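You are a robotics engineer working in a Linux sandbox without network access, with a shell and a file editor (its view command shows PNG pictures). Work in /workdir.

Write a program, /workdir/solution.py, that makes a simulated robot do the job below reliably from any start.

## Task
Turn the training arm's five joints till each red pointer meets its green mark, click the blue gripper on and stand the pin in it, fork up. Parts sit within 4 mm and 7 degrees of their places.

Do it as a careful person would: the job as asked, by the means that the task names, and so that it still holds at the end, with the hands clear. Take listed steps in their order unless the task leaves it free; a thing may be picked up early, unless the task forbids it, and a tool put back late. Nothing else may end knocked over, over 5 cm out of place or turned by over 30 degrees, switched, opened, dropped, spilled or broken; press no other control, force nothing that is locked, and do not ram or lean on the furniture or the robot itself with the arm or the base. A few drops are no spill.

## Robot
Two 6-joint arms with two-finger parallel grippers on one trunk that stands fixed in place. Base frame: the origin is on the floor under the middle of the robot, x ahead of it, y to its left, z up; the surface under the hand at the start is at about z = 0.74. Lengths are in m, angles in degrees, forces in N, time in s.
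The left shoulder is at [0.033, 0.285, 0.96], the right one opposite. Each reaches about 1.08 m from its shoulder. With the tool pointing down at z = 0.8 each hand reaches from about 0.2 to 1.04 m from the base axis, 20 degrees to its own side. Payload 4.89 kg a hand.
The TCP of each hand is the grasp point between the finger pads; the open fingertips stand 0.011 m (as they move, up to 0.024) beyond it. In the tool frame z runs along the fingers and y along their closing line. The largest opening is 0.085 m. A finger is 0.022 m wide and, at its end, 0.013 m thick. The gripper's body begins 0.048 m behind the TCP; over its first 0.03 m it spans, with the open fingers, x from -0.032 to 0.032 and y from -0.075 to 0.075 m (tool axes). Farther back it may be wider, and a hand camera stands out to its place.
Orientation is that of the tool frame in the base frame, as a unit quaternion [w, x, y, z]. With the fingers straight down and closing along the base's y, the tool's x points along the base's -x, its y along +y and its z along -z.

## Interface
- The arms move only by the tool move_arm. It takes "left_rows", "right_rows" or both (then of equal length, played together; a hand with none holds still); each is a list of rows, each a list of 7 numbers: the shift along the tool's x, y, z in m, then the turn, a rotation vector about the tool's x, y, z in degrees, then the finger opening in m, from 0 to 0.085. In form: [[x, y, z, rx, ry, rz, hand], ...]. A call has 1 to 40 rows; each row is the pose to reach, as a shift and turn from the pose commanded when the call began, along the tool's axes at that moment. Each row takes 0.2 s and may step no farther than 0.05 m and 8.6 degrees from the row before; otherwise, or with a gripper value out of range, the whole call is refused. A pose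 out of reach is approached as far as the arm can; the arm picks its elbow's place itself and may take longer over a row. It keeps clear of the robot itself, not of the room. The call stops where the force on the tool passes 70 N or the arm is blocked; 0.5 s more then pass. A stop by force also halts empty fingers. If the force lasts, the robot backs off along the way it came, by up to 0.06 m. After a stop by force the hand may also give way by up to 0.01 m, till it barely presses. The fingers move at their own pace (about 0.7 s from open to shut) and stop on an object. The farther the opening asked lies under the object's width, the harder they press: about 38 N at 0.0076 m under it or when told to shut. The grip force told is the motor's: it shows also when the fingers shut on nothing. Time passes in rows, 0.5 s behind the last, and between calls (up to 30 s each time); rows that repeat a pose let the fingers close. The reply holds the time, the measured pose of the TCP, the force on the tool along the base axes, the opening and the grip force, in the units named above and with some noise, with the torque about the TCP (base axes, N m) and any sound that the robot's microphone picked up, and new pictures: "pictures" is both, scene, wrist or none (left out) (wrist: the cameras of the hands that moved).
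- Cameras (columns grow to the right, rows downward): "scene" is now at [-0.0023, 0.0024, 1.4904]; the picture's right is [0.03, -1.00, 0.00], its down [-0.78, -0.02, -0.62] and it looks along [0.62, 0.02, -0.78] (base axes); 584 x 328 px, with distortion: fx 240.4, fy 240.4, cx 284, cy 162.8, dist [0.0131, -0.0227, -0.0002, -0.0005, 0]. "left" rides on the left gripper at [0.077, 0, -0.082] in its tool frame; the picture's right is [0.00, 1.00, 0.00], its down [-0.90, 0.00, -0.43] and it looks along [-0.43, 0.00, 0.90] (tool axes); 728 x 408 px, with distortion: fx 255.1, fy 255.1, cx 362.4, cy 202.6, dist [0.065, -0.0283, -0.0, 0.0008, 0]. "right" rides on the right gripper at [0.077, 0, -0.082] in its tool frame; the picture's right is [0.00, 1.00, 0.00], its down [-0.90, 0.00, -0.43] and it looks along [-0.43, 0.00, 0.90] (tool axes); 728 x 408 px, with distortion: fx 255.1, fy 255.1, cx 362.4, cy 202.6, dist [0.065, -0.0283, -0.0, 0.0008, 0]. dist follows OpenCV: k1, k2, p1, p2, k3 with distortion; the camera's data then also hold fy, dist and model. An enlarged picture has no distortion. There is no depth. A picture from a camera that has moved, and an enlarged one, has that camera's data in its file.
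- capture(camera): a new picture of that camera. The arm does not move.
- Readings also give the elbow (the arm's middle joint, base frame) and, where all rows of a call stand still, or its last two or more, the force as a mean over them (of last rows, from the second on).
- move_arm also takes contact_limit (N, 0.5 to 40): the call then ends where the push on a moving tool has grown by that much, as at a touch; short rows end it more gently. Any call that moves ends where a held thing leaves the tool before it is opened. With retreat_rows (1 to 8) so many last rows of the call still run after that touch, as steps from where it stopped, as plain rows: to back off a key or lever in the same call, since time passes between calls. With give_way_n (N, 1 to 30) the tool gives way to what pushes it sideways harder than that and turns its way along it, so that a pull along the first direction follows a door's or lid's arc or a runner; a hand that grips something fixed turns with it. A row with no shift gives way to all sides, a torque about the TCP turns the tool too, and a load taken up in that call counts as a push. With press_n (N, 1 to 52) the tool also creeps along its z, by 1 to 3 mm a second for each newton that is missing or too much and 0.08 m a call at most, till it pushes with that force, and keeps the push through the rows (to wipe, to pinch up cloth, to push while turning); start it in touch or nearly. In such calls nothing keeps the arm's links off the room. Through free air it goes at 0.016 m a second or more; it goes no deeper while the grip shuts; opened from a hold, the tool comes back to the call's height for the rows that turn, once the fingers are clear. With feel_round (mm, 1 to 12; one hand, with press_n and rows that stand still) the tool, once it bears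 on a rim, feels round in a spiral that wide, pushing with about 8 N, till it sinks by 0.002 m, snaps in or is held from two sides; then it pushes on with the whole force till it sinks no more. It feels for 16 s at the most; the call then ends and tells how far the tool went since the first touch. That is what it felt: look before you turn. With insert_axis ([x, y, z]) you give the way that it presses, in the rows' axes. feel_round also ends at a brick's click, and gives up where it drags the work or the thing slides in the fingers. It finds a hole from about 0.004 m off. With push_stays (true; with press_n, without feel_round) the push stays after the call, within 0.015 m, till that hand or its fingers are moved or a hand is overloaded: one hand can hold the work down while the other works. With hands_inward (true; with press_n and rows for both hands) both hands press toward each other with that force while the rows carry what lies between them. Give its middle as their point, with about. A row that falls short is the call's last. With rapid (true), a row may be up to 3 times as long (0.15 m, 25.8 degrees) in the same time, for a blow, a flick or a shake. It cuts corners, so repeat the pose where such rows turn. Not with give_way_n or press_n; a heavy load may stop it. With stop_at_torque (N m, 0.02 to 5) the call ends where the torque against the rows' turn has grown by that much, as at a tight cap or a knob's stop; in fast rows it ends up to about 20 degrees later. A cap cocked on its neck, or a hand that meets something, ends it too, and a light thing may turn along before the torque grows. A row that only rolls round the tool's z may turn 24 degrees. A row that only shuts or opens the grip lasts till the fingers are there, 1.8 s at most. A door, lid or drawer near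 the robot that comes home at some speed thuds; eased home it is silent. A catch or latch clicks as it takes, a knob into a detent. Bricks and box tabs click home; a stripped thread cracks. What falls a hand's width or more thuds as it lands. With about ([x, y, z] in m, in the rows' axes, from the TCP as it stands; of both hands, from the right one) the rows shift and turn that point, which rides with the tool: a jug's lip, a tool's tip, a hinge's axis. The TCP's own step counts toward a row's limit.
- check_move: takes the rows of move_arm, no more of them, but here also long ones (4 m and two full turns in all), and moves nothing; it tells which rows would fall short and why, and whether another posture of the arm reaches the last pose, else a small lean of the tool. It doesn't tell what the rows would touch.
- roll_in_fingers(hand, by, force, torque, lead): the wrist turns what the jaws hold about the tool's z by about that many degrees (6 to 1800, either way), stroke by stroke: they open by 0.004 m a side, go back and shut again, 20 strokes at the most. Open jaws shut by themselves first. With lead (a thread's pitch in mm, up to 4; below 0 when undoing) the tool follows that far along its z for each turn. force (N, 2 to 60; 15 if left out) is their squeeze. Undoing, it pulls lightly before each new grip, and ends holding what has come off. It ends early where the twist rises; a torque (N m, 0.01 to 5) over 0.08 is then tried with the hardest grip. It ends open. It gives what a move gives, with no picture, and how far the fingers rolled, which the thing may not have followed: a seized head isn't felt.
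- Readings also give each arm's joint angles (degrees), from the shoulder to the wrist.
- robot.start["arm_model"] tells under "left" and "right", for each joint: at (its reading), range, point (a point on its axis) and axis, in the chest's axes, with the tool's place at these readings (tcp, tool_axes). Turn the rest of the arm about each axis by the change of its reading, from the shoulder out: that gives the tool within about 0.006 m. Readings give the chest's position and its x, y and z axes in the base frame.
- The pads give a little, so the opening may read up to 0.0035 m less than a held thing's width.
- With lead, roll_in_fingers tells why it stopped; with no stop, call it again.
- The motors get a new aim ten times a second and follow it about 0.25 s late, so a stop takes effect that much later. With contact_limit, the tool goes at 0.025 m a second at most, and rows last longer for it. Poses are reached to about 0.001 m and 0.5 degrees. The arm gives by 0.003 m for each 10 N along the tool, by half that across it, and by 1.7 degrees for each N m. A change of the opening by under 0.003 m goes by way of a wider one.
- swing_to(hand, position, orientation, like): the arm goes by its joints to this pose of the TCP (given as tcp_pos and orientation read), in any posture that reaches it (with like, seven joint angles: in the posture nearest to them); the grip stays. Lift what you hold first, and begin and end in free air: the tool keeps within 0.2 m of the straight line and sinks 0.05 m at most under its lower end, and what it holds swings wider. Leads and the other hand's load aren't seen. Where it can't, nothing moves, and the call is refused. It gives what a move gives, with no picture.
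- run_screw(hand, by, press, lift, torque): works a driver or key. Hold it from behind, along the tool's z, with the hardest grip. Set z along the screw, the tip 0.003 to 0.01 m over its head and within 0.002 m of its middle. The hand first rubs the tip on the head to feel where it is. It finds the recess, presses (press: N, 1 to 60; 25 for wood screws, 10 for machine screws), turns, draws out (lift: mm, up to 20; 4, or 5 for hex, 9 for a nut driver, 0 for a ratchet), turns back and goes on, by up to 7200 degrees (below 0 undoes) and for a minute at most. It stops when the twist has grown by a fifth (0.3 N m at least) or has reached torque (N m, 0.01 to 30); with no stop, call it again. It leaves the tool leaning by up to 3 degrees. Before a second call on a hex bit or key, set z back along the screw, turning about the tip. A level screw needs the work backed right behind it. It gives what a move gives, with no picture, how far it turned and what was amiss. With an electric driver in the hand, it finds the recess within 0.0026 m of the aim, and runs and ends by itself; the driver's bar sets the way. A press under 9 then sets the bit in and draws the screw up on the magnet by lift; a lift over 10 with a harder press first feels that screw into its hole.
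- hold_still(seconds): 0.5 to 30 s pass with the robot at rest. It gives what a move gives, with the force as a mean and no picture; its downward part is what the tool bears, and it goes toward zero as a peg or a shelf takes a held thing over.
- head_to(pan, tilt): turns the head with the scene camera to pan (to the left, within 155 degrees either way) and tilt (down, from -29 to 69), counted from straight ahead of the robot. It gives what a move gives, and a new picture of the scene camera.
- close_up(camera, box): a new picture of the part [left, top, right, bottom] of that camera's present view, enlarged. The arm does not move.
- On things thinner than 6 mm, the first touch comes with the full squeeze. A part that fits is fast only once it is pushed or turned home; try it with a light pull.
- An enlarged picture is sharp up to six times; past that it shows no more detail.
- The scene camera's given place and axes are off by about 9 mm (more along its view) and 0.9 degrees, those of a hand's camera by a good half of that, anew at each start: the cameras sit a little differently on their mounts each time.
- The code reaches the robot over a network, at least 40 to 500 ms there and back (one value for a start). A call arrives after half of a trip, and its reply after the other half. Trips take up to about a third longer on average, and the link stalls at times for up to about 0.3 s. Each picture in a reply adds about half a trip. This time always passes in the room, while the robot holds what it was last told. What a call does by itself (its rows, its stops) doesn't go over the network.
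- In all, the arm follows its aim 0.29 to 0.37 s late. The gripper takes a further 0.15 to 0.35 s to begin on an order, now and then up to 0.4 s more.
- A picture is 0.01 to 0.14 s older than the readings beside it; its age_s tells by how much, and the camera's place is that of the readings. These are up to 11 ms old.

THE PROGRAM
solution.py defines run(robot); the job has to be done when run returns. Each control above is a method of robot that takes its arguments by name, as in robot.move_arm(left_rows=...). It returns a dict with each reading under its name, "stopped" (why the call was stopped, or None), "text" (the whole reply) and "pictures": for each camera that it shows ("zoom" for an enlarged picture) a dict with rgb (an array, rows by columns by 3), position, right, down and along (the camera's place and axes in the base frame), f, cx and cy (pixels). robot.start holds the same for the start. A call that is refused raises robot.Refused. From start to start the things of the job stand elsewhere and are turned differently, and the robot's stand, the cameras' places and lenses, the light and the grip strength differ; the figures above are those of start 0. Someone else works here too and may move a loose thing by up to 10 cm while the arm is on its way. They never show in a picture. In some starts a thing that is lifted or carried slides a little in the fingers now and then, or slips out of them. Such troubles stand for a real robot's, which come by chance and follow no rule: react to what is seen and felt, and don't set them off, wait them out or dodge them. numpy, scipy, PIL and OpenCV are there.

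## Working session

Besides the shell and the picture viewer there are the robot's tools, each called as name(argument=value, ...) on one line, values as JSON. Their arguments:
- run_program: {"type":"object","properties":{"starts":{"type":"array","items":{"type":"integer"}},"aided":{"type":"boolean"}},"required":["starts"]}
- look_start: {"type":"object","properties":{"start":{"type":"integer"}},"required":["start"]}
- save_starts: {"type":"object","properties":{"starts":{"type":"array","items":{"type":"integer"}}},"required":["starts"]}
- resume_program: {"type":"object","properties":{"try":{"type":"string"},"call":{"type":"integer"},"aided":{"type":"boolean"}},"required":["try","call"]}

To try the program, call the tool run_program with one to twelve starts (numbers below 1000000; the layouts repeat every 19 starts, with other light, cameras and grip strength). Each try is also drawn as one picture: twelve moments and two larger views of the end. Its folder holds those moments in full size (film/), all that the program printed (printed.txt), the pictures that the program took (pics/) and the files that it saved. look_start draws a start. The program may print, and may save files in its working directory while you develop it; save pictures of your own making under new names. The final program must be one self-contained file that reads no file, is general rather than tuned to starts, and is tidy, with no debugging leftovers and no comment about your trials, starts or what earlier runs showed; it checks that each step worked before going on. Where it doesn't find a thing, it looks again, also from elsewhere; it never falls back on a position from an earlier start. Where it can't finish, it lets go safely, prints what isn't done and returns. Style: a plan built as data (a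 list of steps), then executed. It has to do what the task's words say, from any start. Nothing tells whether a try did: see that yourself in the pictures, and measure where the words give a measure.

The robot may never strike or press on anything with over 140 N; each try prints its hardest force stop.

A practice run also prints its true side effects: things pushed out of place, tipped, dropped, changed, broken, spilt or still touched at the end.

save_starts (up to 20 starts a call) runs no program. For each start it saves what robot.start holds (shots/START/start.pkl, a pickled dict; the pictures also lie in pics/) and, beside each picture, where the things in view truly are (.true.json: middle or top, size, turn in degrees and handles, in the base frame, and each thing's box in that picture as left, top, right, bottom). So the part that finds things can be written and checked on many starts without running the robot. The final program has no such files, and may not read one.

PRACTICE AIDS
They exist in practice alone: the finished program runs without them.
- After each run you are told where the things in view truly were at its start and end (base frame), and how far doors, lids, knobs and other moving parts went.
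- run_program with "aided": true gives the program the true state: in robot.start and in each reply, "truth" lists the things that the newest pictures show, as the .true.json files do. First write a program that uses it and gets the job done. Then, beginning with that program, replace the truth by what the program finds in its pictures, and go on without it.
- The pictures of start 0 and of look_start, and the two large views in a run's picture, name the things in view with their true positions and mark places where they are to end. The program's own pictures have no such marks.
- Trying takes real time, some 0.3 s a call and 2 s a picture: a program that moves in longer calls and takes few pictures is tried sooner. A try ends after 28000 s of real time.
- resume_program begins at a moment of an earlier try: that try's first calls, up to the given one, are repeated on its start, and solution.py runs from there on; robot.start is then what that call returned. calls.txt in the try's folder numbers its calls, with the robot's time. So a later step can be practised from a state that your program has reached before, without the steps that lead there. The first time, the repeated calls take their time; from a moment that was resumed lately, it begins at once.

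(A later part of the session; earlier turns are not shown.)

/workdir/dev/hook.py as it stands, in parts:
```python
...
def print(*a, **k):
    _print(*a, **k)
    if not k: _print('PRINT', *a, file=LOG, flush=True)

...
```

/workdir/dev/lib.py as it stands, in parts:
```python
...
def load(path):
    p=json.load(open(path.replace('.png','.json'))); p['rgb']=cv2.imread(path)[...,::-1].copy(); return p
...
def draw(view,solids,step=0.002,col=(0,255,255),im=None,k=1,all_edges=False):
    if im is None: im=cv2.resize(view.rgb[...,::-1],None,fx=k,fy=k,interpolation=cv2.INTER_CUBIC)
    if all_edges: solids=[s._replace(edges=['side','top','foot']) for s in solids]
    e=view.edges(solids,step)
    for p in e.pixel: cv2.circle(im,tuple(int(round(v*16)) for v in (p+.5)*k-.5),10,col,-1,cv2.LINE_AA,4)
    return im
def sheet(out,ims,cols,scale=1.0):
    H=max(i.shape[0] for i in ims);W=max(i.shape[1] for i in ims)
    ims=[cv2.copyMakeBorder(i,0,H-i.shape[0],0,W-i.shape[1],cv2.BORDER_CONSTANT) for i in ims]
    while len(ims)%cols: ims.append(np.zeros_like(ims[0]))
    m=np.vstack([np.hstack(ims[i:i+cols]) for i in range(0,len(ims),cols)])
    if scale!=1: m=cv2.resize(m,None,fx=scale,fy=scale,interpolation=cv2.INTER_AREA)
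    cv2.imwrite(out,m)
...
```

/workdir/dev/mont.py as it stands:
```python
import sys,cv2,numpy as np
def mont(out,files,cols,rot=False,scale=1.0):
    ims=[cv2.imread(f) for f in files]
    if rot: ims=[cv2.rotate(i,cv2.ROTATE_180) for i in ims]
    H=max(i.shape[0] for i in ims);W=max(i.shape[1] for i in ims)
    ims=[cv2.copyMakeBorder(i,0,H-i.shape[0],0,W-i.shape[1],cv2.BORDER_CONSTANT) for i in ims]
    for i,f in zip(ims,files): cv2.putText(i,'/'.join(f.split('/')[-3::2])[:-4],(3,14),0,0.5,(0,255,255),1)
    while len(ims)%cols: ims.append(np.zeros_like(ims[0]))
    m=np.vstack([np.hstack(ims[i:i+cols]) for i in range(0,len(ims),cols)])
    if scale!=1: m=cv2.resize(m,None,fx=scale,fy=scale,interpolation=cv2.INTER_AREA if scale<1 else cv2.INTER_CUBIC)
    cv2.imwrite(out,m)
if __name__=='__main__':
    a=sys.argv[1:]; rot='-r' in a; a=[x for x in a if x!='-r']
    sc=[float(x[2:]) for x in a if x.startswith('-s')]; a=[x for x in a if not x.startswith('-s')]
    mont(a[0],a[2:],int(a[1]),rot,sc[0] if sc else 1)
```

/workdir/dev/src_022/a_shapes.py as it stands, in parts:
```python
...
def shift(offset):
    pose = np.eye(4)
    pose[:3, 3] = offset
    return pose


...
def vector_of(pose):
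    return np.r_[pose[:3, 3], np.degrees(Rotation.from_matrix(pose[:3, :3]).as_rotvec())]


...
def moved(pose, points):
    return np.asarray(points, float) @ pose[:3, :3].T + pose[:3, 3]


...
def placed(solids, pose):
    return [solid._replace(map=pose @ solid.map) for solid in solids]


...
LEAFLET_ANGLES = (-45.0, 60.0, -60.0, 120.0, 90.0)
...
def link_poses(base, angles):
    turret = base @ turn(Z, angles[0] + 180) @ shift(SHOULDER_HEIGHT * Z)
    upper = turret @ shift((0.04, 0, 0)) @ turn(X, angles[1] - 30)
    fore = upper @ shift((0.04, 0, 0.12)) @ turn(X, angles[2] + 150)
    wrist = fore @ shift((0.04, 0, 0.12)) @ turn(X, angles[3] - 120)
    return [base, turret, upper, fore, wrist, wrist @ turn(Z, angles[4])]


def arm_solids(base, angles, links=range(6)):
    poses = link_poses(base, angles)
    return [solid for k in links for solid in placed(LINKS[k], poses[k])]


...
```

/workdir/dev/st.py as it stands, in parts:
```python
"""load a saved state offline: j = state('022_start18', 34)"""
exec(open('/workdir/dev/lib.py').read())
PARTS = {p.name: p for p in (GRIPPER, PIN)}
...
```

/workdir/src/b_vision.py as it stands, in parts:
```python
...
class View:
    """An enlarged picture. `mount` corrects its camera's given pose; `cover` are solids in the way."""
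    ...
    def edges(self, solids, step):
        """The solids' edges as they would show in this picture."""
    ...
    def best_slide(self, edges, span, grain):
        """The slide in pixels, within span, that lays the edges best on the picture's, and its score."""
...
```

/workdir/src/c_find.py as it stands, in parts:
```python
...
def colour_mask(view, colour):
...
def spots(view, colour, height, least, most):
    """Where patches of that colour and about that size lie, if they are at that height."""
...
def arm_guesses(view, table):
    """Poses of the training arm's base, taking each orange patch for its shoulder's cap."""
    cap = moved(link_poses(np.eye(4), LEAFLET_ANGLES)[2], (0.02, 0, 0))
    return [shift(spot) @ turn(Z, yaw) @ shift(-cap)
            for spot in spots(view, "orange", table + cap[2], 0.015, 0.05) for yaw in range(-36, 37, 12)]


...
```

run_program(starts=[19,29,33,35,36,37,23,24])

```text
start 19: the program crashed; ended at 525 s after 316 calls; force stops 0; side effects: none; picture: runs/023_start19/film.png
truly, at the start (base frame, m): sample clevis pin middle [0.475, 0.222, 0.778], turned -94.0 degrees; blue gripper middle [0.586, -0.254, 0.759], turned -133.0 degrees; training arm forearm middle [0.677, 0.128, 0.908], turned to -60.0 degrees (shut -60.0, open 0.0); training arm wrist middle [0.69, 0.196, 0.875], turned to 120.0 degrees (shut 120.0, open 0.0); training arm flange middle [0.717, 0.221, 0.854], turned to 90.0 degrees (shut 90.0, open 0.0); training arm upper link middle [0.647, 0.041, 0.888], turned to 60.0 degrees (shut 60.0, open 0.0); training arm turret middle [0.654, -0.009, 0.807], turned to -45.0 degrees (shut -45.0, open 0.0); leaflet middle [0.872, -0.298, 0.873], turned -79.0 degrees; black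 pin block middle [0.475, 0.222, 0.749], turned -118.0 degrees
truly, at the end (base frame, m): sample clevis pin middle [0.535, 0.034, 0.992], turned -87.0 degrees; blue gripper middle [0.535, 0.034, 0.955], turned 90.0 degrees; training arm flange middle [0.535, 0.034, 0.928], turned to 0.0 degrees (shut 90.0, open 0.0); training arm forearm middle [0.574, -0.017, 0.907], turned to 0.7 degrees (shut -60.0, open 0.0); training arm wrist middle [0.535, 0.033, 0.886], turned to -0.3 degrees (shut 120.0, open 0.0); training arm upper link middle [0.614, -0.041, 0.888], turned to -0.2 degrees (shut 60.0, open 0.0); training arm turret middle [0.654, -0.01, 0.807], turned to -0.2 degrees (shut -45.0, open 0.0); black pin block middle [0.475, 0.222, 0.749], turned -118.0 degrees
truly, parts that move: training arm forearm turns from -60 (shut) to 0 (open) degrees: -60 at the start, -60 to 0.7 on the way, 0.7 at the end; training arm wrist turns from 120 (shut) to 0 (open) degrees: 120 at the start, -0.3 to 120.2 on the way, -0.3 at the end; training arm flange turns from 90 (shut) to 0 (open) degrees: 90 at the start, -0.1 to 90.3 on the way, 0 at the end; training arm upper link turns from 60 (shut) to 0 (open) degrees: 60 at the start, -0.7 to 60.2 on the way, -0.2 at the end; training arm turret turns from -45 (shut) to 0 (open) degrees: -45 at the start, -45.2 to 1.1 on the way, -0.2 at the end
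Traceback (most recent call last):
  File "solution.py", line 1800, in run
    if STATE is None: return _run(robot)
                             ~~~~^^^^^^^
  File "solution.py", line 1667, in run
    undone = execute(PLAN, Job(robot))
  File "solution.py", line 1656, in execute
    step.action(job, *step.details)
    ~~~~~~~~~~~^^^^^^^^^^^^^^^^^^^^
  File "solution.py", line 1785, in action
    snapshot(j, step.words); getattr(j, step.action.__name__)(*a)
    ~~~~~~~~^^^^^^^^^^^^^^^
  File "solution.py", line 1780, in snapshot
    pickle.dump(dict(job=f(j), head=f(j.head), hands=[f(h) for h in j.hands], hand=j.hands.index(j.hand), calls=CALLS[0], done=list(DONE)),
    ~~~~~~~~~~~^^^^^^^^^^^^^^^^^^^^^^^^^^^^^^^^^^^^^^^^^^^^^^^^^^^^^^^^^^^^^^^^^^^^^^^^^^^^^^^^^^^^^^^^^^^^^^^^^^^^^^^^^^^^^^^^^^^^^^^^^^^^
_pickle.PicklingError: Can't pickle <class '<run_path>.View'>: import of module '<run_path>' failed

start 29: the program crashed; ended at 620 s after 339 calls; force stops 0; side effects: none; picture: runs/023_start29/film.png
truly, at the start (base frame, m): sample clevis pin middle [0.527, 0.072, 0.778], turned -50.0 degrees; blue gripper middle [0.52, -0.268, 0.759], turned 174.0 degrees; training arm wrist middle [0.54, 0.096, 0.875], turned to 120.0 degrees (shut 120.0, open 0.0); training arm flange middle [0.567, 0.121, 0.854], turned to 90.0 degrees (shut 90.0, open 0.0); training arm forearm middle [0.527, 0.028, 0.908], turned to -60.0 degrees (shut -60.0, open 0.0); training arm upper link middle [0.497, -0.059, 0.888], turned to 60.0 degrees (shut 60.0, open 0.0); black pin block middle [0.527, 0.072, 0.749], turned -74.0 degrees; leaflet middle [0.747, -0.276, 0.873], turned -90.0 degrees; training arm turret middle [0.504, -0.109, 0.807], turned to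 -45.0 degrees (shut -45.0, open 0.0)
truly, at the end (base frame, m): sample clevis pin middle [0.385, -0.066, 0.992], turned -88.0 degrees; blue gripper middle [0.385, -0.066, 0.955], turned 90.0 degrees; training arm flange middle [0.385, -0.066, 0.928], turned to 0.1 degrees (shut 90.0, open 0.0); training arm forearm middle [0.424, -0.117, 0.908], turned to 0.5 degrees (shut -60.0, open 0.0); training arm wrist middle [0.384, -0.066, 0.886], turned to 0.1 degrees (shut 120.0, open 0.0); training arm upper link middle [0.464, -0.141, 0.888], turned to -0.1 degrees (shut 60.0, open 0.0); training arm turret middle [0.504, -0.11, 0.807], turned to -0.1 degrees (shut -45.0, open 0.0); black pin block middle [0.527, 0.072, 0.749], turned -74.0 degrees; gold cover disc middle [0.375, 0.6, 0.744], turned -90.0 degrees
truly, parts that move: training arm wrist turns from 120 (shut) to 0 (open) degrees: 120 at the start, -0.1 to 120.2 on the way, 0.1 at the end; training arm flange turns from 90 (shut) to 0 (open) degrees: 90 at the start, -0.5 to 90.5 on the way, 0.1 at the end; training arm forearm turns from -60 (shut) to 0 (open) degrees: -60 at the start, -60.5 to 0.5 on the way, 0.5 at the end; training arm upper link turns from 60 (shut) to 0 (open) degrees: 60 at the start, -0.5 to 60.4 on the way, -0.1 at the end; training arm turret turns from -45 (shut) to 0 (open) degrees: -45 at the start, -45 to 1 on the way, -0.1 at the end
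Traceback (most recent call last):
  File "solution.py", line 1800, in run
    if STATE is None: return _run(robot)
                             ~~~~^^^^^^^
  File "solution.py", line 1667, in run
    undone = execute(PLAN, Job(robot))
  File "solution.py", line 1656, in execute
    step.action(job, *step.details)
    ~~~~~~~~~~~^^^^^^^^^^^^^^^^^^^^
  File "solution.py", line 1785, in action
    snapshot(j, step.words); getattr(j, step.action.__name__)(*a)
    ~~~~~~~~^^^^^^^^^^^^^^^
  File "solution.py", line 1780, in snapshot
    pickle.dump(dict(job=f(j), head=f(j.head), hands=[f(h) for h in j.hands], hand=j.hands.index(j.hand), calls=CALLS[0], done=list(DONE)),
    ~~~~~~~~~~~^^^^^^^^^^^^^^^^^^^^^^^^^^^^^^^^^^^^^^^^^^^^^^^^^^^^^^^^^^^^^^^^^^^^^^^^^^^^^^^^^^^^^^^^^^^^^^^^^^^^^^^^^^^^^^^^^^^^^^^^^^^^
_pickle.PicklingError: Can't pickle <class '<run_path>.View'>: import of module '<run_path>' failed

start 33: the program ran to its end; ended at 91 s after 92 calls; force stops 0; side effects: none; picture: runs/023_start33/film.png
truly, at the start (base frame, m): sample clevis pin middle [0.631, 0.195, 0.778], turned -89.0 degrees; blue gripper middle [0.518, -0.14, 0.759], turned 4.0 degrees; training arm wrist middle [0.64, 0.196, 0.875], turned to 120.0 degrees (shut 120.0, open 0.0); training arm forearm middle [0.627, 0.128, 0.908], turned to -60.0 degrees (shut -60.0, open 0.0); training arm flange middle [0.667, 0.221, 0.854], turned to 90.0 degrees (shut 90.0, open 0.0); training arm upper link middle [0.597, 0.041, 0.888], turned to 60.0 degrees (shut 60.0, open 0.0); black pin block middle [0.631, 0.195, 0.749], turned -113.0 degrees; training arm turret middle [0.604, -0.009, 0.807], turned to -45.0 degrees (shut -45.0, open 0.0); leaflet middle [0.835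, -0.289, 0.873], turned -95.0 degrees
truly, at the end (base frame, m): sample clevis pin middle [0.631, 0.195, 0.778], turned -89.0 degrees; blue gripper middle [0.518, -0.14, 0.759], turned 4.0 degrees
truly, parts that move: training arm wrist turns from 120 (shut) to 0 (open) degrees: 120 at the start, 120 to 120 on the way, 120 at the end; training arm forearm turns from -60 (shut) to 0 (open) degrees: -60 at the start, -60 to -60 on the way, -60 at the end; training arm flange turns from 90 (shut) to 0 (open) degrees: 90 at the start, 90 to 90 on the way, 90 at the end; training arm upper link turns from 60 (shut) to 0 (open) degrees: 60 at the start, 60 to 60 on the way, 60 at the end; training arm turret turns from -45 (shut) to 0 (open) degrees: -45 at the start, -45 to -45 on the way, -45 at the end
While trying to find the training arm: the training arm is not to be seen.
While trying to find the training arm: the training arm is not to be seen.
While trying to find the training arm: the training arm is not to be seen.
While trying to find the training arm: the training arm is not to be seen.
While trying to find the training arm: the training arm is not to be seen.
While trying to find the training arm: the training arm is not to be seen.
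While trying to find the training arm: the training arm is not to be seen.
While trying to find the training arm: the training arm is not to be seen.
While trying to find the training arm: the training arm is not to be seen.
While trying to find the training arm: the training arm is not to be seen.
Not done: find the training arm; measure the training arm; turn the turret to its mark; turn the shoulder to its mark; turn the elbow to its mark; turn the wrist to its mark; turn the flange to its mark; click the blue gripper on; stand the pin in the gripper.

start 35: the program crashed; ended at 524 s after 324 calls; force stops 0; side effects: none; picture: runs/023_start35/film.png
truly, at the start (base frame, m): sample clevis pin middle [0.566, 0.211, 0.778], turned -42.0 degrees; blue gripper middle [0.371, -0.135, 0.759], turned 110.0 degrees; leaflet middle [0.734, -0.219, 0.873], turned -111.0 degrees; training arm flange middle [0.617, 0.172, 0.854], turned to 90.0 degrees (shut 90.0, open 0.0); training arm wrist middle [0.59, 0.146, 0.875], turned to 120.0 degrees (shut 120.0, open 0.0); black pin block middle [0.566, 0.211, 0.749], turned -66.0 degrees; training arm forearm middle [0.577, 0.078, 0.908], turned to -60.0 degrees (shut -60.0, open 0.0); training arm turret middle [0.554, -0.059, 0.807], turned to -45.0 degrees (shut -45.0, open 0.0); training arm upper link middle [0.547, -0.009, 0.888], turned to 60.0 degrees (shut 60.0, open 0.0)
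truly, at the end (base frame, m): sample clevis pin middle [0.435, -0.017, 0.991], turned -76.0 degrees; blue gripper middle [0.435, -0.017, 0.953], turned 90.0 degrees; training arm flange middle [0.435, -0.017, 0.927], turned to -0.1 degrees (shut 90.0, open 0.0); training arm forearm middle [0.474, -0.067, 0.907], turned to 1.5 degrees (shut -60.0, open 0.0); training arm wrist middle [0.435, -0.017, 0.884], turned to -1.2 degrees (shut 120.0, open 0.0); training arm upper link middle [0.514, -0.09, 0.888], turned to -0.1 degrees (shut 60.0, open 0.0); training arm turret middle [0.554, -0.06, 0.807], turned to -0.2 degrees (shut -45.0, open 0.0); black pin block middle [0.566, 0.211, 0.749], turned -66.0 degrees; leaflet middle [0.734, -0.219, 0.873], turned -111.0 degrees; gold cover disc middle [0.425, 0.65, 0.744], turned -90.0 degrees
truly, parts that move: training arm flange turns from 90 (shut) to 0 (open) degrees: 90 at the start, -0.1 to 90.3 on the way, -0.1 at the end; training arm wrist turns from 120 (shut) to 0 (open) degrees: 120 at the start, -1.2 to 120.2 on the way, -1.2 at the end; training arm forearm turns from -60 (shut) to 0 (open) degrees: -60 at the start, -60 to 1.5 on the way, 1.5 at the end; training arm turret turns from -45 (shut) to 0 (open) degrees: -45 at the start, -45.1 to 1.1 on the way, -0.2 at the end; training arm upper link turns from 60 (shut) to 0 (open) degrees: 60 at the start, -0.2 to 60.3 on the way, -0.1 at the end
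Traceback (most recent call last):
  File "solution.py", line 1800, in run
    if STATE is None: return _run(robot)
                             ~~~~^^^^^^^
  File "solution.py", line 1667, in run
    undone = execute(PLAN, Job(robot))
  File "solution.py", line 1656, in execute
    step.action(job, *step.details)
    ~~~~~~~~~~~^^^^^^^^^^^^^^^^^^^^
  File "solution.py", line 1785, in action
    snapshot(j, step.words); getattr(j, step.action.__name__)(*a)
    ~~~~~~~~^^^^^^^^^^^^^^^
  File "solution.py", line 1780, in snapshot
    pickle.dump(dict(job=f(j), head=f(j.head), hands=[f(h) for h in j.hands], hand=j.hands.index(j.hand), calls=CALLS[0], done=list(DONE)),
    ~~~~~~~~~~~^^^^^^^^^^^^^^^^^^^^^^^^^^^^^^^^^^^^^^^^^^^^^^^^^^^^^^^^^^^^^^^^^^^^^^^^^^^^^^^^^^^^^^^^^^^^^^^^^^^^^^^^^^^^^^^^^^^^^^^^^^^^
_pickle.PicklingError: Can't pickle <class '<run_path>.View'>: import of module '<run_path>' failed

start 36: the program crashed; ended at 583 s after 331 calls; force stops 0; side effects: none; picture: runs/023_start36/film.png
truly, at the start (base frame, m): sample clevis pin middle [0.572, 0.236, 0.778], turned -47.0 degrees; blue gripper middle [0.433, -0.283, 0.759], turned -52.0 degrees; leaflet middle [0.643, -0.291, 0.873], turned -106.0 degrees; training arm flange middle [0.567, 0.171, 0.854], turned to 90.0 degrees (shut 90.0, open 0.0); training arm wrist middle [0.54, 0.146, 0.875], turned to 120.0 degrees (shut 120.0, open 0.0); training arm upper link middle [0.497, -0.009, 0.888], turned to 60.0 degrees (shut 60.0, open 0.0); training arm turret middle [0.504, -0.059, 0.807], turned to -45.0 degrees (shut -45.0, open 0.0); training arm forearm middle [0.527, 0.078, 0.908], turned to -60.0 degrees (shut -60.0, open 0.0); black pin block middle [0.572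, 0.236, 0.749], turned -71.0 degrees
truly, at the end (base frame, m): sample clevis pin middle [0.384, -0.017, 0.992], turned -89.0 degrees; blue gripper middle [0.385, -0.017, 0.955], turned 90.0 degrees; training arm flange middle [0.385, -0.017, 0.928], turned to 0.1 degrees (shut 90.0, open 0.0); training arm forearm middle [0.424, -0.068, 0.908], turned to 0.5 degrees (shut -60.0, open 0.0); training arm wrist middle [0.384, -0.017, 0.886], turned to -0.5 degrees (shut 120.0, open 0.0); training arm upper link middle [0.464, -0.091, 0.888], turned to -0.0 degrees (shut 60.0, open 0.0); training arm turret middle [0.504, -0.06, 0.807], turned to 0.3 degrees (shut -45.0, open 0.0); gold cover disc middle [0.375, 0.65, 0.744], turned -90.0 degrees; leaflet middle [0.643, -0.291, 0.873], turned -106.0 degrees
truly, parts that move: training arm flange turns from 90 (shut) to 0 (open) degrees: 90 at the start, 0.1 to 91.2 on the way, 0.1 at the end; training arm wrist turns from 120 (shut) to 0 (open) degrees: 120 at the start, -0.5 to 120.2 on the way, -0.5 at the end; training arm upper link turns from 60 (shut) to 0 (open) degrees: 60 at the start, -0.1 to 60.1 on the way, -0 at the end; training arm turret turns from -45 (shut) to 0 (open) degrees: -45 at the start, -45 to 1.3 on the way, 0.3 at the end; training arm forearm turns from -60 (shut) to 0 (open) degrees: -60 at the start, -60.6 to 0.5 on the way, 0.5 at the end
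Traceback (most recent call last):
  File "solution.py", line 1800, in run
    if STATE is None: return _run(robot)
                             ~~~~^^^^^^^
  File "solution.py", line 1667, in run
    undone = execute(PLAN, Job(robot))
  File "solution.py", line 1656, in execute
    step.action(job, *step.details)
    ~~~~~~~~~~~^^^^^^^^^^^^^^^^^^^^
  File "solution.py", line 1785, in action
    snapshot(j, step.words); getattr(j, step.action.__name__)(*a)
    ~~~~~~~~^^^^^^^^^^^^^^^
  File "solution.py", line 1780, in snapshot
    pickle.dump(dict(job=f(j), head=f(j.head), hands=[f(h) for h in j.hands], hand=j.hands.index(j.hand), calls=CALLS[0], done=list(DONE)),
    ~~~~~~~~~~~^^^^^^^^^^^^^^^^^^^^^^^^^^^^^^^^^^^^^^^^^^^^^^^^^^^^^^^^^^^^^^^^^^^^^^^^^^^^^^^^^^^^^^^^^^^^^^^^^^^^^^^^^^^^^^^^^^^^^^^^^^^^
_pickle.PicklingError: Can't pickle <class '<run_path>.View'>: import of module '<run_path>' failed

start 37: the program crashed; ended at 564 s after 343 calls; force stops 0; side effects: none; picture: runs/023_start37/film.png
truly, at the start (base frame, m): sample clevis pin middle [0.508, 0.164, 0.778], turned -93.0 degrees; blue gripper middle [0.519, -0.226, 0.759], turned 125.0 degrees; training arm wrist middle [0.59, 0.096, 0.875], turned to 120.0 degrees (shut 120.0, open 0.0); training arm flange middle [0.617, 0.122, 0.854], turned to 90.0 degrees (shut 90.0, open 0.0); training arm forearm middle [0.577, 0.028, 0.908], turned to -60.0 degrees (shut -60.0, open 0.0); leaflet middle [0.805, -0.299, 0.873], turned -92.0 degrees; training arm upper link middle [0.547, -0.059, 0.888], turned to 60.0 degrees (shut 60.0, open 0.0); training arm turret middle [0.554, -0.109, 0.807], turned to -45.0 degrees (shut -45.0, open 0.0); black pin block middle [0.508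, 0.164, 0.749], turned -117.0 degrees
truly, at the end (base frame, m): sample clevis pin middle [0.435, -0.067, 0.992], turned -89.0 degrees; blue gripper middle [0.435, -0.067, 0.955], turned 90.0 degrees; training arm flange middle [0.435, -0.067, 0.928], turned to -0.0 degrees (shut 90.0, open 0.0); training arm forearm middle [0.474, -0.117, 0.908], turned to 0.5 degrees (shut -60.0, open 0.0); training arm wrist middle [0.434, -0.067, 0.886], turned to -0.3 degrees (shut 120.0, open 0.0); training arm upper link middle [0.514, -0.141, 0.888], turned to -0.1 degrees (shut 60.0, open 0.0); training arm turret middle [0.554, -0.11, 0.807], turned to 0.2 degrees (shut -45.0, open 0.0); black pin block middle [0.508, 0.164, 0.749], turned -117.0 degrees; gold cover disc middle [0.425, 0.6, 0.744], turned -90.0 degrees
truly, parts that move: training arm wrist turns from 120 (shut) to 0 (open) degrees: 120 at the start, -0.3 to 120.2 on the way, -0.3 at the end; training arm flange turns from 90 (shut) to 0 (open) degrees: 90 at the start, -0.3 to 90.3 on the way, -0 at the end; training arm forearm turns from -60 (shut) to 0 (open) degrees: -60 at the start, -60 to 0.5 on the way, 0.5 at the end; training arm upper link turns from 60 (shut) to 0 (open) degrees: 60 at the start, -0.3 to 60.2 on the way, -0.1 at the end; training arm turret turns from -45 (shut) to 0 (open) degrees: -45 at the start, -45 to 1.2 on the way, 0.2 at the end
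Traceback (most recent call last):
  File "solution.py", line 1800, in run
    if STATE is None: return _run(robot)
                             ~~~~^^^^^^^
  File "solution.py", line 1667, in run
    undone = execute(PLAN, Job(robot))
  File "solution.py", line 1656, in execute
    step.action(job, *step.details)
    ~~~~~~~~~~~^^^^^^^^^^^^^^^^^^^^
  File "solution.py", line 1785, in action
    snapshot(j, step.words); getattr(j, step.action.__name__)(*a)
    ~~~~~~~~^^^^^^^^^^^^^^^
  File "solution.py", line 1780, in snapshot
    pickle.dump(dict(job=f(j), head=f(j.head), hands=[f(h) for h in j.hands], hand=j.hands.index(j.hand), calls=CALLS[0], done=list(DONE)),
    ~~~~~~~~~~~^^^^^^^^^^^^^^^^^^^^^^^^^^^^^^^^^^^^^^^^^^^^^^^^^^^^^^^^^^^^^^^^^^^^^^^^^^^^^^^^^^^^^^^^^^^^^^^^^^^^^^^^^^^^^^^^^^^^^^^^^^^^
_pickle.PicklingError: Can't pickle <class '<run_path>.View'>: import of module '<run_path>' failed

start 23: the program crashed; ended at 563 s after 339 calls; force stops 0; side effects: none; picture: runs/023_start23/film.png
truly, at the start (base frame, m): sample clevis pin middle [0.845, 0.104, 0.778], turned -48.0 degrees; blue gripper middle [0.718, -0.394, 0.759], turned 9.0 degrees; training arm wrist middle [0.84, 0.046, 0.875], turned to 120.0 degrees (shut 120.0, open 0.0); training arm flange middle [0.867, 0.071, 0.854], turned to 90.0 degrees (shut 90.0, open 0.0); training arm forearm middle [0.827, -0.022, 0.908], turned to -60.0 degrees (shut -60.0, open 0.0); black pin block middle [0.845, 0.104, 0.749], turned -72.0 degrees; training arm upper link middle [0.797, -0.109, 0.888], turned to 60.0 degrees (shut 60.0, open 0.0); training arm turret middle [0.804, -0.159, 0.807], turned to -45.0 degrees (shut -45.0, open 0.0)
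truly, at the end (base frame, m): sample clevis pin middle [0.685, -0.116, 0.992], turned -88.0 degrees; blue gripper middle [0.685, -0.117, 0.955], turned -90.0 degrees; training arm flange middle [0.685, -0.117, 0.928], turned to 0.0 degrees (shut 90.0, open 0.0); training arm forearm middle [0.724, -0.168, 0.907], turned to 0.7 degrees (shut -60.0, open 0.0); training arm wrist middle [0.684, -0.117, 0.886], turned to -0.2 degrees (shut 120.0, open 0.0); training arm upper link middle [0.764, -0.191, 0.888], turned to -0.1 degrees (shut 60.0, open 0.0); training arm turret middle [0.804, -0.16, 0.807], turned to 0.2 degrees (shut -45.0, open 0.0); black pin block middle [0.845, 0.104, 0.749], turned -72.0 degrees
truly, parts that move: training arm wrist turns from 120 (shut) to 0 (open) degrees: 120 at the start, -0.2 to 120.2 on the way, -0.2 at the end; training arm flange turns from 90 (shut) to 0 (open) degrees: 90 at the start, 0 to 90.2 on the way, 0 at the end; training arm forearm turns from -60 (shut) to 0 (open) degrees: -60 at the start, -60 to 0.7 on the way, 0.7 at the end; training arm upper link turns from 60 (shut) to 0 (open) degrees: 60 at the start, -0.5 to 60.4 on the way, -0.1 at the end; training arm turret turns from -45 (shut) to 0 (open) degrees: -45 at the start, -45.1 to 1.2 on the way, 0.2 at the end
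Traceback (most recent call last):
  File "solution.py", line 1800, in run
    if STATE is None: return _run(robot)
                             ~~~~^^^^^^^
  File "solution.py", line 1667, in run
    undone = execute(PLAN, Job(robot))
  File "solution.py", line 1656, in execute
    step.action(job, *step.details)
    ~~~~~~~~~~~^^^^^^^^^^^^^^^^^^^^
  File "solution.py", line 1785, in action
    snapshot(j, step.words); getattr(j, step.action.__name__)(*a)
    ~~~~~~~~^^^^^^^^^^^^^^^
  File "solution.py", line 1780, in snapshot
    pickle.dump(dict(job=f(j), head=f(j.head), hands=[f(h) for h in j.hands], hand=j.hands.index(j.hand), calls=CALLS[0], done=list(DONE)),
    ~~~~~~~~~~~^^^^^^^^^^^^^^^^^^^^^^^^^^^^^^^^^^^^^^^^^^^^^^^^^^^^^^^^^^^^^^^^^^^^^^^^^^^^^^^^^^^^^^^^^^^^^^^^^^^^^^^^^^^^^^^^^^^^^^^^^^^^
_pickle.PicklingError: Can't pickle <class '<run_path>.View'>: import of module '<run_path>' failed

start 24: the program crashed; ended at 560 s after 390 calls; force stops 0; side effects: none; picture: runs/023_start24/film.png
truly, at the start (base frame, m): sample clevis pin middle [0.303, 0.033, 0.778], turned -40.0 degrees; blue gripper middle [0.412, -0.237, 0.759], turned -4.0 degrees; training arm forearm middle [0.477, 0.028, 0.908], turned to -60.0 degrees (shut -60.0, open 0.0); training arm wrist middle [0.49, 0.096, 0.875], turned to 120.0 degrees (shut 120.0, open 0.0); training arm flange middle [0.517, 0.121, 0.854], turned to 90.0 degrees (shut 90.0, open 0.0); training arm upper link middle [0.447, -0.059, 0.888], turned to 60.0 degrees (shut 60.0, open 0.0); leaflet middle [0.642, -0.393, 0.873], turned -103.0 degrees; training arm turret middle [0.454, -0.109, 0.807], turned to -45.0 degrees (shut -45.0, open 0.0); black pin block middle [0.303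, 0.033, 0.749], turned -64.0 degrees
truly, at the end (base frame, m): sample clevis pin middle [0.335, -0.066, 0.992], turned 83.0 degrees; blue gripper middle [0.335, -0.066, 0.955], turned 90.0 degrees; training arm flange middle [0.335, -0.066, 0.928], turned to -0.0 degrees (shut 90.0, open 0.0); training arm forearm middle [0.374, -0.117, 0.908], turned to 0.5 degrees (shut -60.0, open 0.0); training arm wrist middle [0.334, -0.067, 0.886], turned to -0.0 degrees (shut 120.0, open 0.0); training arm upper link middle [0.414, -0.141, 0.888], turned to -0.1 degrees (shut 60.0, open 0.0); training arm turret middle [0.454, -0.11, 0.807], turned to 0.0 degrees (shut -45.0, open 0.0); black pin block middle [0.303, 0.033, 0.749], turned -64.0 degrees
truly, parts that move: training arm forearm turns from -60 (shut) to 0 (open) degrees: -60 at the start, -60 to 0.5 on the way, 0.5 at the end; training arm wrist turns from 120 (shut) to 0 (open) degrees: 120 at the start, -0.5 to 120.1 on the way, -0 at the end; training arm flange turns from 90 (shut) to 0 (open) degrees: 90 at the start, -0.3 to 90.1 on the way, -0 at the end; training arm upper link turns from 60 (shut) to 0 (open) degrees: 60 at the start, -0.2 to 60 on the way, -0.1 at the end; training arm turret turns from -45 (shut) to 0 (open) degrees: -45 at the start, -45 to 1.1 on the way, 0 at the end
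Traceback (most recent call last):
  File "solution.py", line 1800, in run
    if STATE is None: return _run(robot)
                             ~~~~^^^^^^^
  File "solution.py", line 1667, in run
    undone = execute(PLAN, Job(robot))
  File "solution.py", line 1656, in execute
    step.action(job, *step.details)
    ~~~~~~~~~~~^^^^^^^^^^^^^^^^^^^^
  File "solution.py", line 1785, in action
    snapshot(j, step.words); getattr(j, step.action.__name__)(*a)
    ~~~~~~~~^^^^^^^^^^^^^^^
  File "solution.py", line 1780, in snapshot
    pickle.dump(dict(job=f(j), head=f(j.head), hands=[f(h) for h in j.hands], hand=j.hands.index(j.hand), calls=CALLS[0], done=list(DONE)),
    ~~~~~~~~~~~^^^^^^^^^^^^^^^^^^^^^^^^^^^^^^^^^^^^^^^^^^^^^^^^^^^^^^^^^^^^^^^^^^^^^^^^^^^^^^^^^^^^^^^^^^^^^^^^^^^^^^^^^^^^^^^^^^^^^^^^^^^^
_pickle.PicklingError: Can't pickle <class '<run_path>.View'>: import of module '<run_path>' failed
```

```bash
cd /workdir; ls runs/023_start33/pics | head -20 | tr '\n' ' '; cd runs/023_start33/pics; python3 ../../../dev/mont.py /tmp/m.png 2 005_zoom.png 006_zoom.png 007_zoom.png 000_right.png
```

```text
000_left.json 000_left.png 000_right.json 000_right.png 000_scene.json 000_scene.png 004_scene.json 004_scene.png 005_zoom.json 005_zoom.png 006_zoom.json 006_zoom.png 007_zoom.json 007_zoom.png 008_zoom.json 008_zoom.png 009_zoom.json 009_zoom.png 010_zoom.json 010_zoom.png 
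```

View /tmp/m.png

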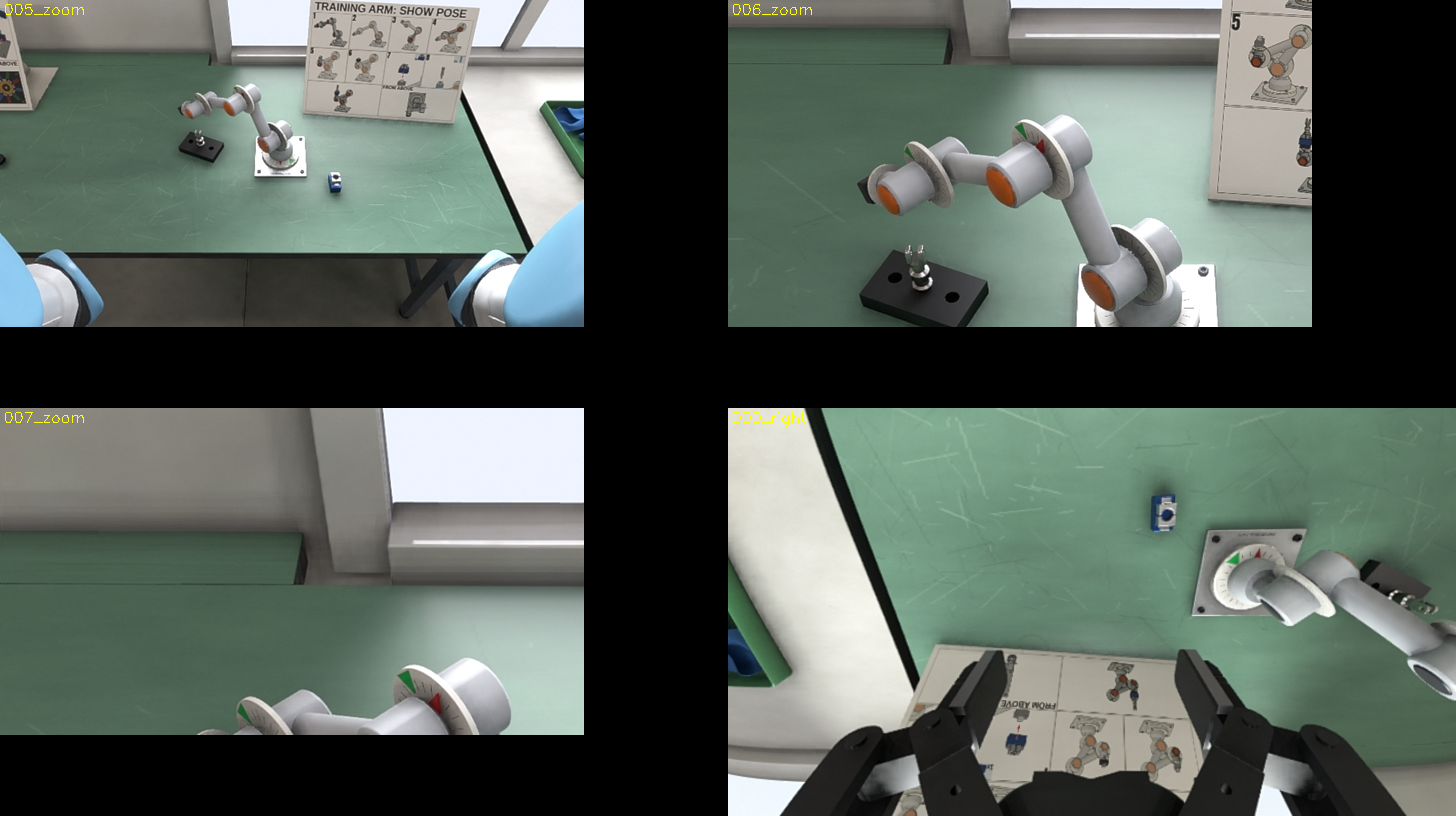

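```bash
cd /workdir; cat > /tmp/t.py <<'EOF'
exec(open('/workdir/dev/lib.py').read())
w=View(load('runs/023_start33/pics/005_zoom.png'),np.zeros(6))
solids=arm_solids(np.eye(4),np.array(LEAFLET_ANGLES))
cap = moved(link_poses(np.eye(4), LEAFLET_ANGLES)[2], (0.02, 0, 0)); print(cap)
print(spots(w,'orange',0.74+cap[2],0.0,0.1), spots(w,'orange',0.74+cap[2],0.015,0.05))
G=arm_guesses(w,0.74)
for g in G:
    e=w.edges(placed(solids,g),0.025/8); s,sc=w.best_slide(e,0.025,0.025/12); print(vector_of(g)[[0,1,5]],s,round(sc,3))
true=shift((.605,-.01,.74))
im=draw(w,placed(solids,true),k=2)
m=cv2.resize(colour_mask(w,'orange').astype(np.uint8)*255,None,fx=2,fy=2,interpolation=0)
sheet('/tmp/m.png',[im[100:450,250:800],cv2.cvtColor(m,8)[100:450,250:800]],2)
EOF
python3 /tmp/t.py
```

```text
[-0.042  0.042  0.096]
[[ 1.034 -0.561  0.836]
 [ 0.976 -0.395  0.836]
 [ 0.753  0.72   0.836]
 [ 0.68   0.125  0.836]
 [ 0.663  0.221  0.836]
 [ 0.562  0.034  0.836]] [[0.68  0.125 0.836]]
[  0.69    0.065 -36.   ] [9. 8.] 0.147
[  0.702   0.069 -24.   ] [3. 2.] 0.048
[  0.713   0.074 -12.   ] [ 2. -1.] 0.058
[0.723 0.082 0.   ] [ 0. -1.] 0.06
[ 0.731  0.092 12.   ] [-5. -2.] 0.071
[ 0.736  0.103 24.   ] [3. 8.] 0.077
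[ 0.74   0.115 36.   ] [1. 0.] 0.077
```

View /tmp/m.png

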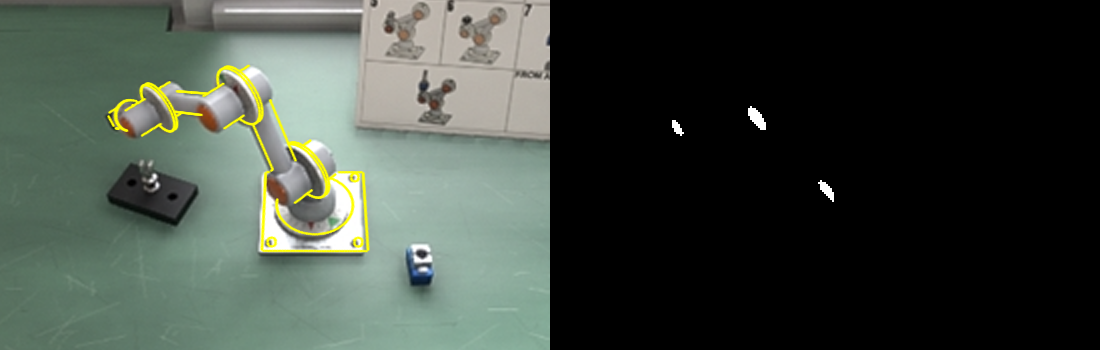

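save_starts(starts=[1000,1001,1002,1003,1004,1005,1006,1007,1008,1009,1010,1011,1012,1013,1014,1015,1016,1017,1018,1019])

```text
shots/1000: start.pkl, pics/000_scene.true.json, pics/000_right.true.json, pics/000_left.true.json
shots/1001: start.pkl, pics/000_scene.true.json, pics/000_right.true.json, pics/000_left.true.json
shots/1002: start.pkl, pics/000_scene.true.json, pics/000_right.true.json, pics/000_left.true.json
shots/1003: start.pkl, pics/000_scene.true.json, pics/000_right.true.json, pics/000_left.true.json
shots/1004: start.pkl, pics/000_scene.true.json, pics/000_right.true.json, pics/000_left.true.json
shots/1005: start.pkl, pics/000_scene.true.json, pics/000_right.true.json, pics/000_left.true.json
shots/1006: start.pkl, pics/000_scene.true.json, pics/000_right.true.json, pics/000_left.true.json
shots/1007: start.pkl, pics/000_scene.true.json, pics/000_right.true.json, pics/000_left.true.json
shots/1008: start.pkl, pics/000_scene.true.json, pics/000_right.true.json, pics/000_left.true.json
shots/1009: start.pkl, pics/000_scene.true.json, pics/000_right.true.json, pics/000_left.true.json
shots/1010: start.pkl, pics/000_scene.true.json, pics/000_right.true.json, pics/000_left.true.json
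shots/1011: start.pkl, pics/000_scene.true.json, pics/000_right.true.json, pics/000_left.true.json
shots/1012: start.pkl, pics/000_scene.true.json, pics/000_right.true.json, pics/000_left.true.json
shots/1013: start.pkl, pics/000_scene.true.json, pics/000_right.true.json, pics/000_left.true.json
shots/1014: start.pkl, pics/000_scene.true.json, pics/000_right.true.json, pics/000_left.true.json
shots/1015: start.pkl, pics/000_scene.true.json, pics/000_right.true.json, pics/000_left.true.json
shots/1016: start.pkl, pics/000_scene.true.json, pics/000_right.true.json, pics/000_left.true.json
shots/1017: start.pkl, pics/000_scene.true.json, pics/000_right.true.json, pics/000_left.true.json
shots/1018: start.pkl, pics/000_scene.true.json, pics/000_right.true.json, pics/000_left.true.json
shots/1019: start.pkl, pics/000_scene.true.json, pics/000_right.true.json, pics/000_left.true.json
```

save_starts(starts=[1020,1021,1022,1023,1024,1025,1026,1027,1028,1029,1030,1031,1032,1033,1034,1035,1036,1037,1038,1039])

```text
shots/1020: start.pkl, pics/000_scene.true.json, pics/000_right.true.json, pics/000_left.true.json
shots/1021: start.pkl, pics/000_scene.true.json, pics/000_right.true.json, pics/000_left.true.json
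shots/1022: start.pkl, pics/000_scene.true.json, pics/000_right.true.json, pics/000_left.true.json
shots/1023: start.pkl, pics/000_scene.true.json, pics/000_right.true.json, pics/000_left.true.json
shots/1024: start.pkl, pics/000_scene.true.json, pics/000_right.true.json, pics/000_left.true.json
shots/1025: start.pkl, pics/000_scene.true.json, pics/000_right.true.json, pics/000_left.true.json
shots/1026: start.pkl, pics/000_scene.true.json, pics/000_right.true.json, pics/000_left.true.json
shots/1027: start.pkl, pics/000_scene.true.json, pics/000_right.true.json, pics/000_left.true.json
shots/1028: start.pkl, pics/000_scene.true.json, pics/000_right.true.json, pics/000_left.true.json
shots/1029: start.pkl, pics/000_scene.true.json, pics/000_right.true.json, pics/000_left.true.json
shots/1030: start.pkl, pics/000_scene.true.json, pics/000_right.true.json, pics/000_left.true.json
shots/1031: start.pkl, pics/000_scene.true.json, pics/000_right.true.json, pics/000_left.true.json
shots/1032: start.pkl, pics/000_scene.true.json, pics/000_right.true.json, pics/000_left.true.json
shots/1033: start.pkl, pics/000_scene.true.json, pics/000_right.true.json, pics/000_left.true.json
shots/1034: start.pkl, pics/000_scene.true.json, pics/000_right.true.json, pics/000_left.true.json
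shots/1035: start.pkl, pics/000_scene.true.json, pics/000_right.true.json, pics/000_left.true.json
shots/1036: start.pkl, pics/000_scene.true.json, pics/000_right.true.json, pics/000_left.true.json
shots/1037: start.pkl, pics/000_scene.true.json, pics/000_right.true.json, pics/000_left.true.json
shots/1038: start.pkl, pics/000_scene.true.json, pics/000_right.true.json, pics/000_left.true.json
shots/1039: start.pkl, pics/000_scene.true.json, pics/000_right.true.json, pics/000_left.true.json
```

save_starts(starts=[1040,1041,1042,1043,1044,1045,1046,1047,1048,1049,1050,1051,1052,1053,1054,1055,1056,1057,1058,1059])

```text
shots/1040: start.pkl, pics/000_scene.true.json, pics/000_right.true.json, pics/000_left.true.json
shots/1041: start.pkl, pics/000_scene.true.json, pics/000_right.true.json, pics/000_left.true.json
shots/1042: start.pkl, pics/000_scene.true.json, pics/000_right.true.json, pics/000_left.true.json
shots/1043: start.pkl, pics/000_scene.true.json, pics/000_right.true.json, pics/000_left.true.json
shots/1044: start.pkl, pics/000_scene.true.json, pics/000_right.true.json, pics/000_left.true.json
shots/1045: start.pkl, pics/000_scene.true.json, pics/000_right.true.json, pics/000_left.true.json
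shots/1046: start.pkl, pics/000_scene.true.json, pics/000_right.true.json, pics/000_left.true.json
shots/1047: start.pkl, pics/000_scene.true.json, pics/000_right.true.json, pics/000_left.true.json
shots/1048: start.pkl, pics/000_scene.true.json, pics/000_right.true.json, pics/000_left.true.json
shots/1049: start.pkl, pics/000_scene.true.json, pics/000_right.true.json, pics/000_left.true.json
shots/1050: start.pkl, pics/000_scene.true.json, pics/000_right.true.json, pics/000_left.true.json
shots/1051: start.pkl, pics/000_scene.true.json, pics/000_right.true.json, pics/000_left.true.json
shots/1052: start.pkl, pics/000_scene.true.json, pics/000_right.true.json, pics/000_left.true.json
shots/1053: start.pkl, pics/000_scene.true.json, pics/000_right.true.json, pics/000_left.true.json
shots/1054: start.pkl, pics/000_scene.true.json, pics/000_right.true.json, pics/000_left.true.json
shots/1055: start.pkl, pics/000_scene.true.json, pics/000_right.true.json, pics/000_left.true.json
shots/1056: start.pkl, pics/000_scene.true.json, pics/000_right.true.json, pics/000_left.true.json
shots/1057: start.pkl, pics/000_scene.true.json, pics/000_right.true.json, pics/000_left.true.json
shots/1058: start.pkl, pics/000_scene.true.json, pics/000_right.true.json, pics/000_left.true.json
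shots/1059: start.pkl, pics/000_scene.true.json, pics/000_right.true.json, pics/000_left.true.json
```

```bash
cd /workdir; ls shots | wc -l; python3 - <<'EOF'
import cv2,numpy as np,glob
ims=[cv2.resize(cv2.imread(f'shots/{n}/pics/000_scene.png')[20:230,130:450],(192,126),interpolation=cv2.INTER_AREA) for n in range(1000,1060)]
cv2.imwrite('/tmp/m.png',np.vstack([np.hstack(ims[i:i+10]) for i in range(0,60,10)]))
EOF
```

```text
79
```

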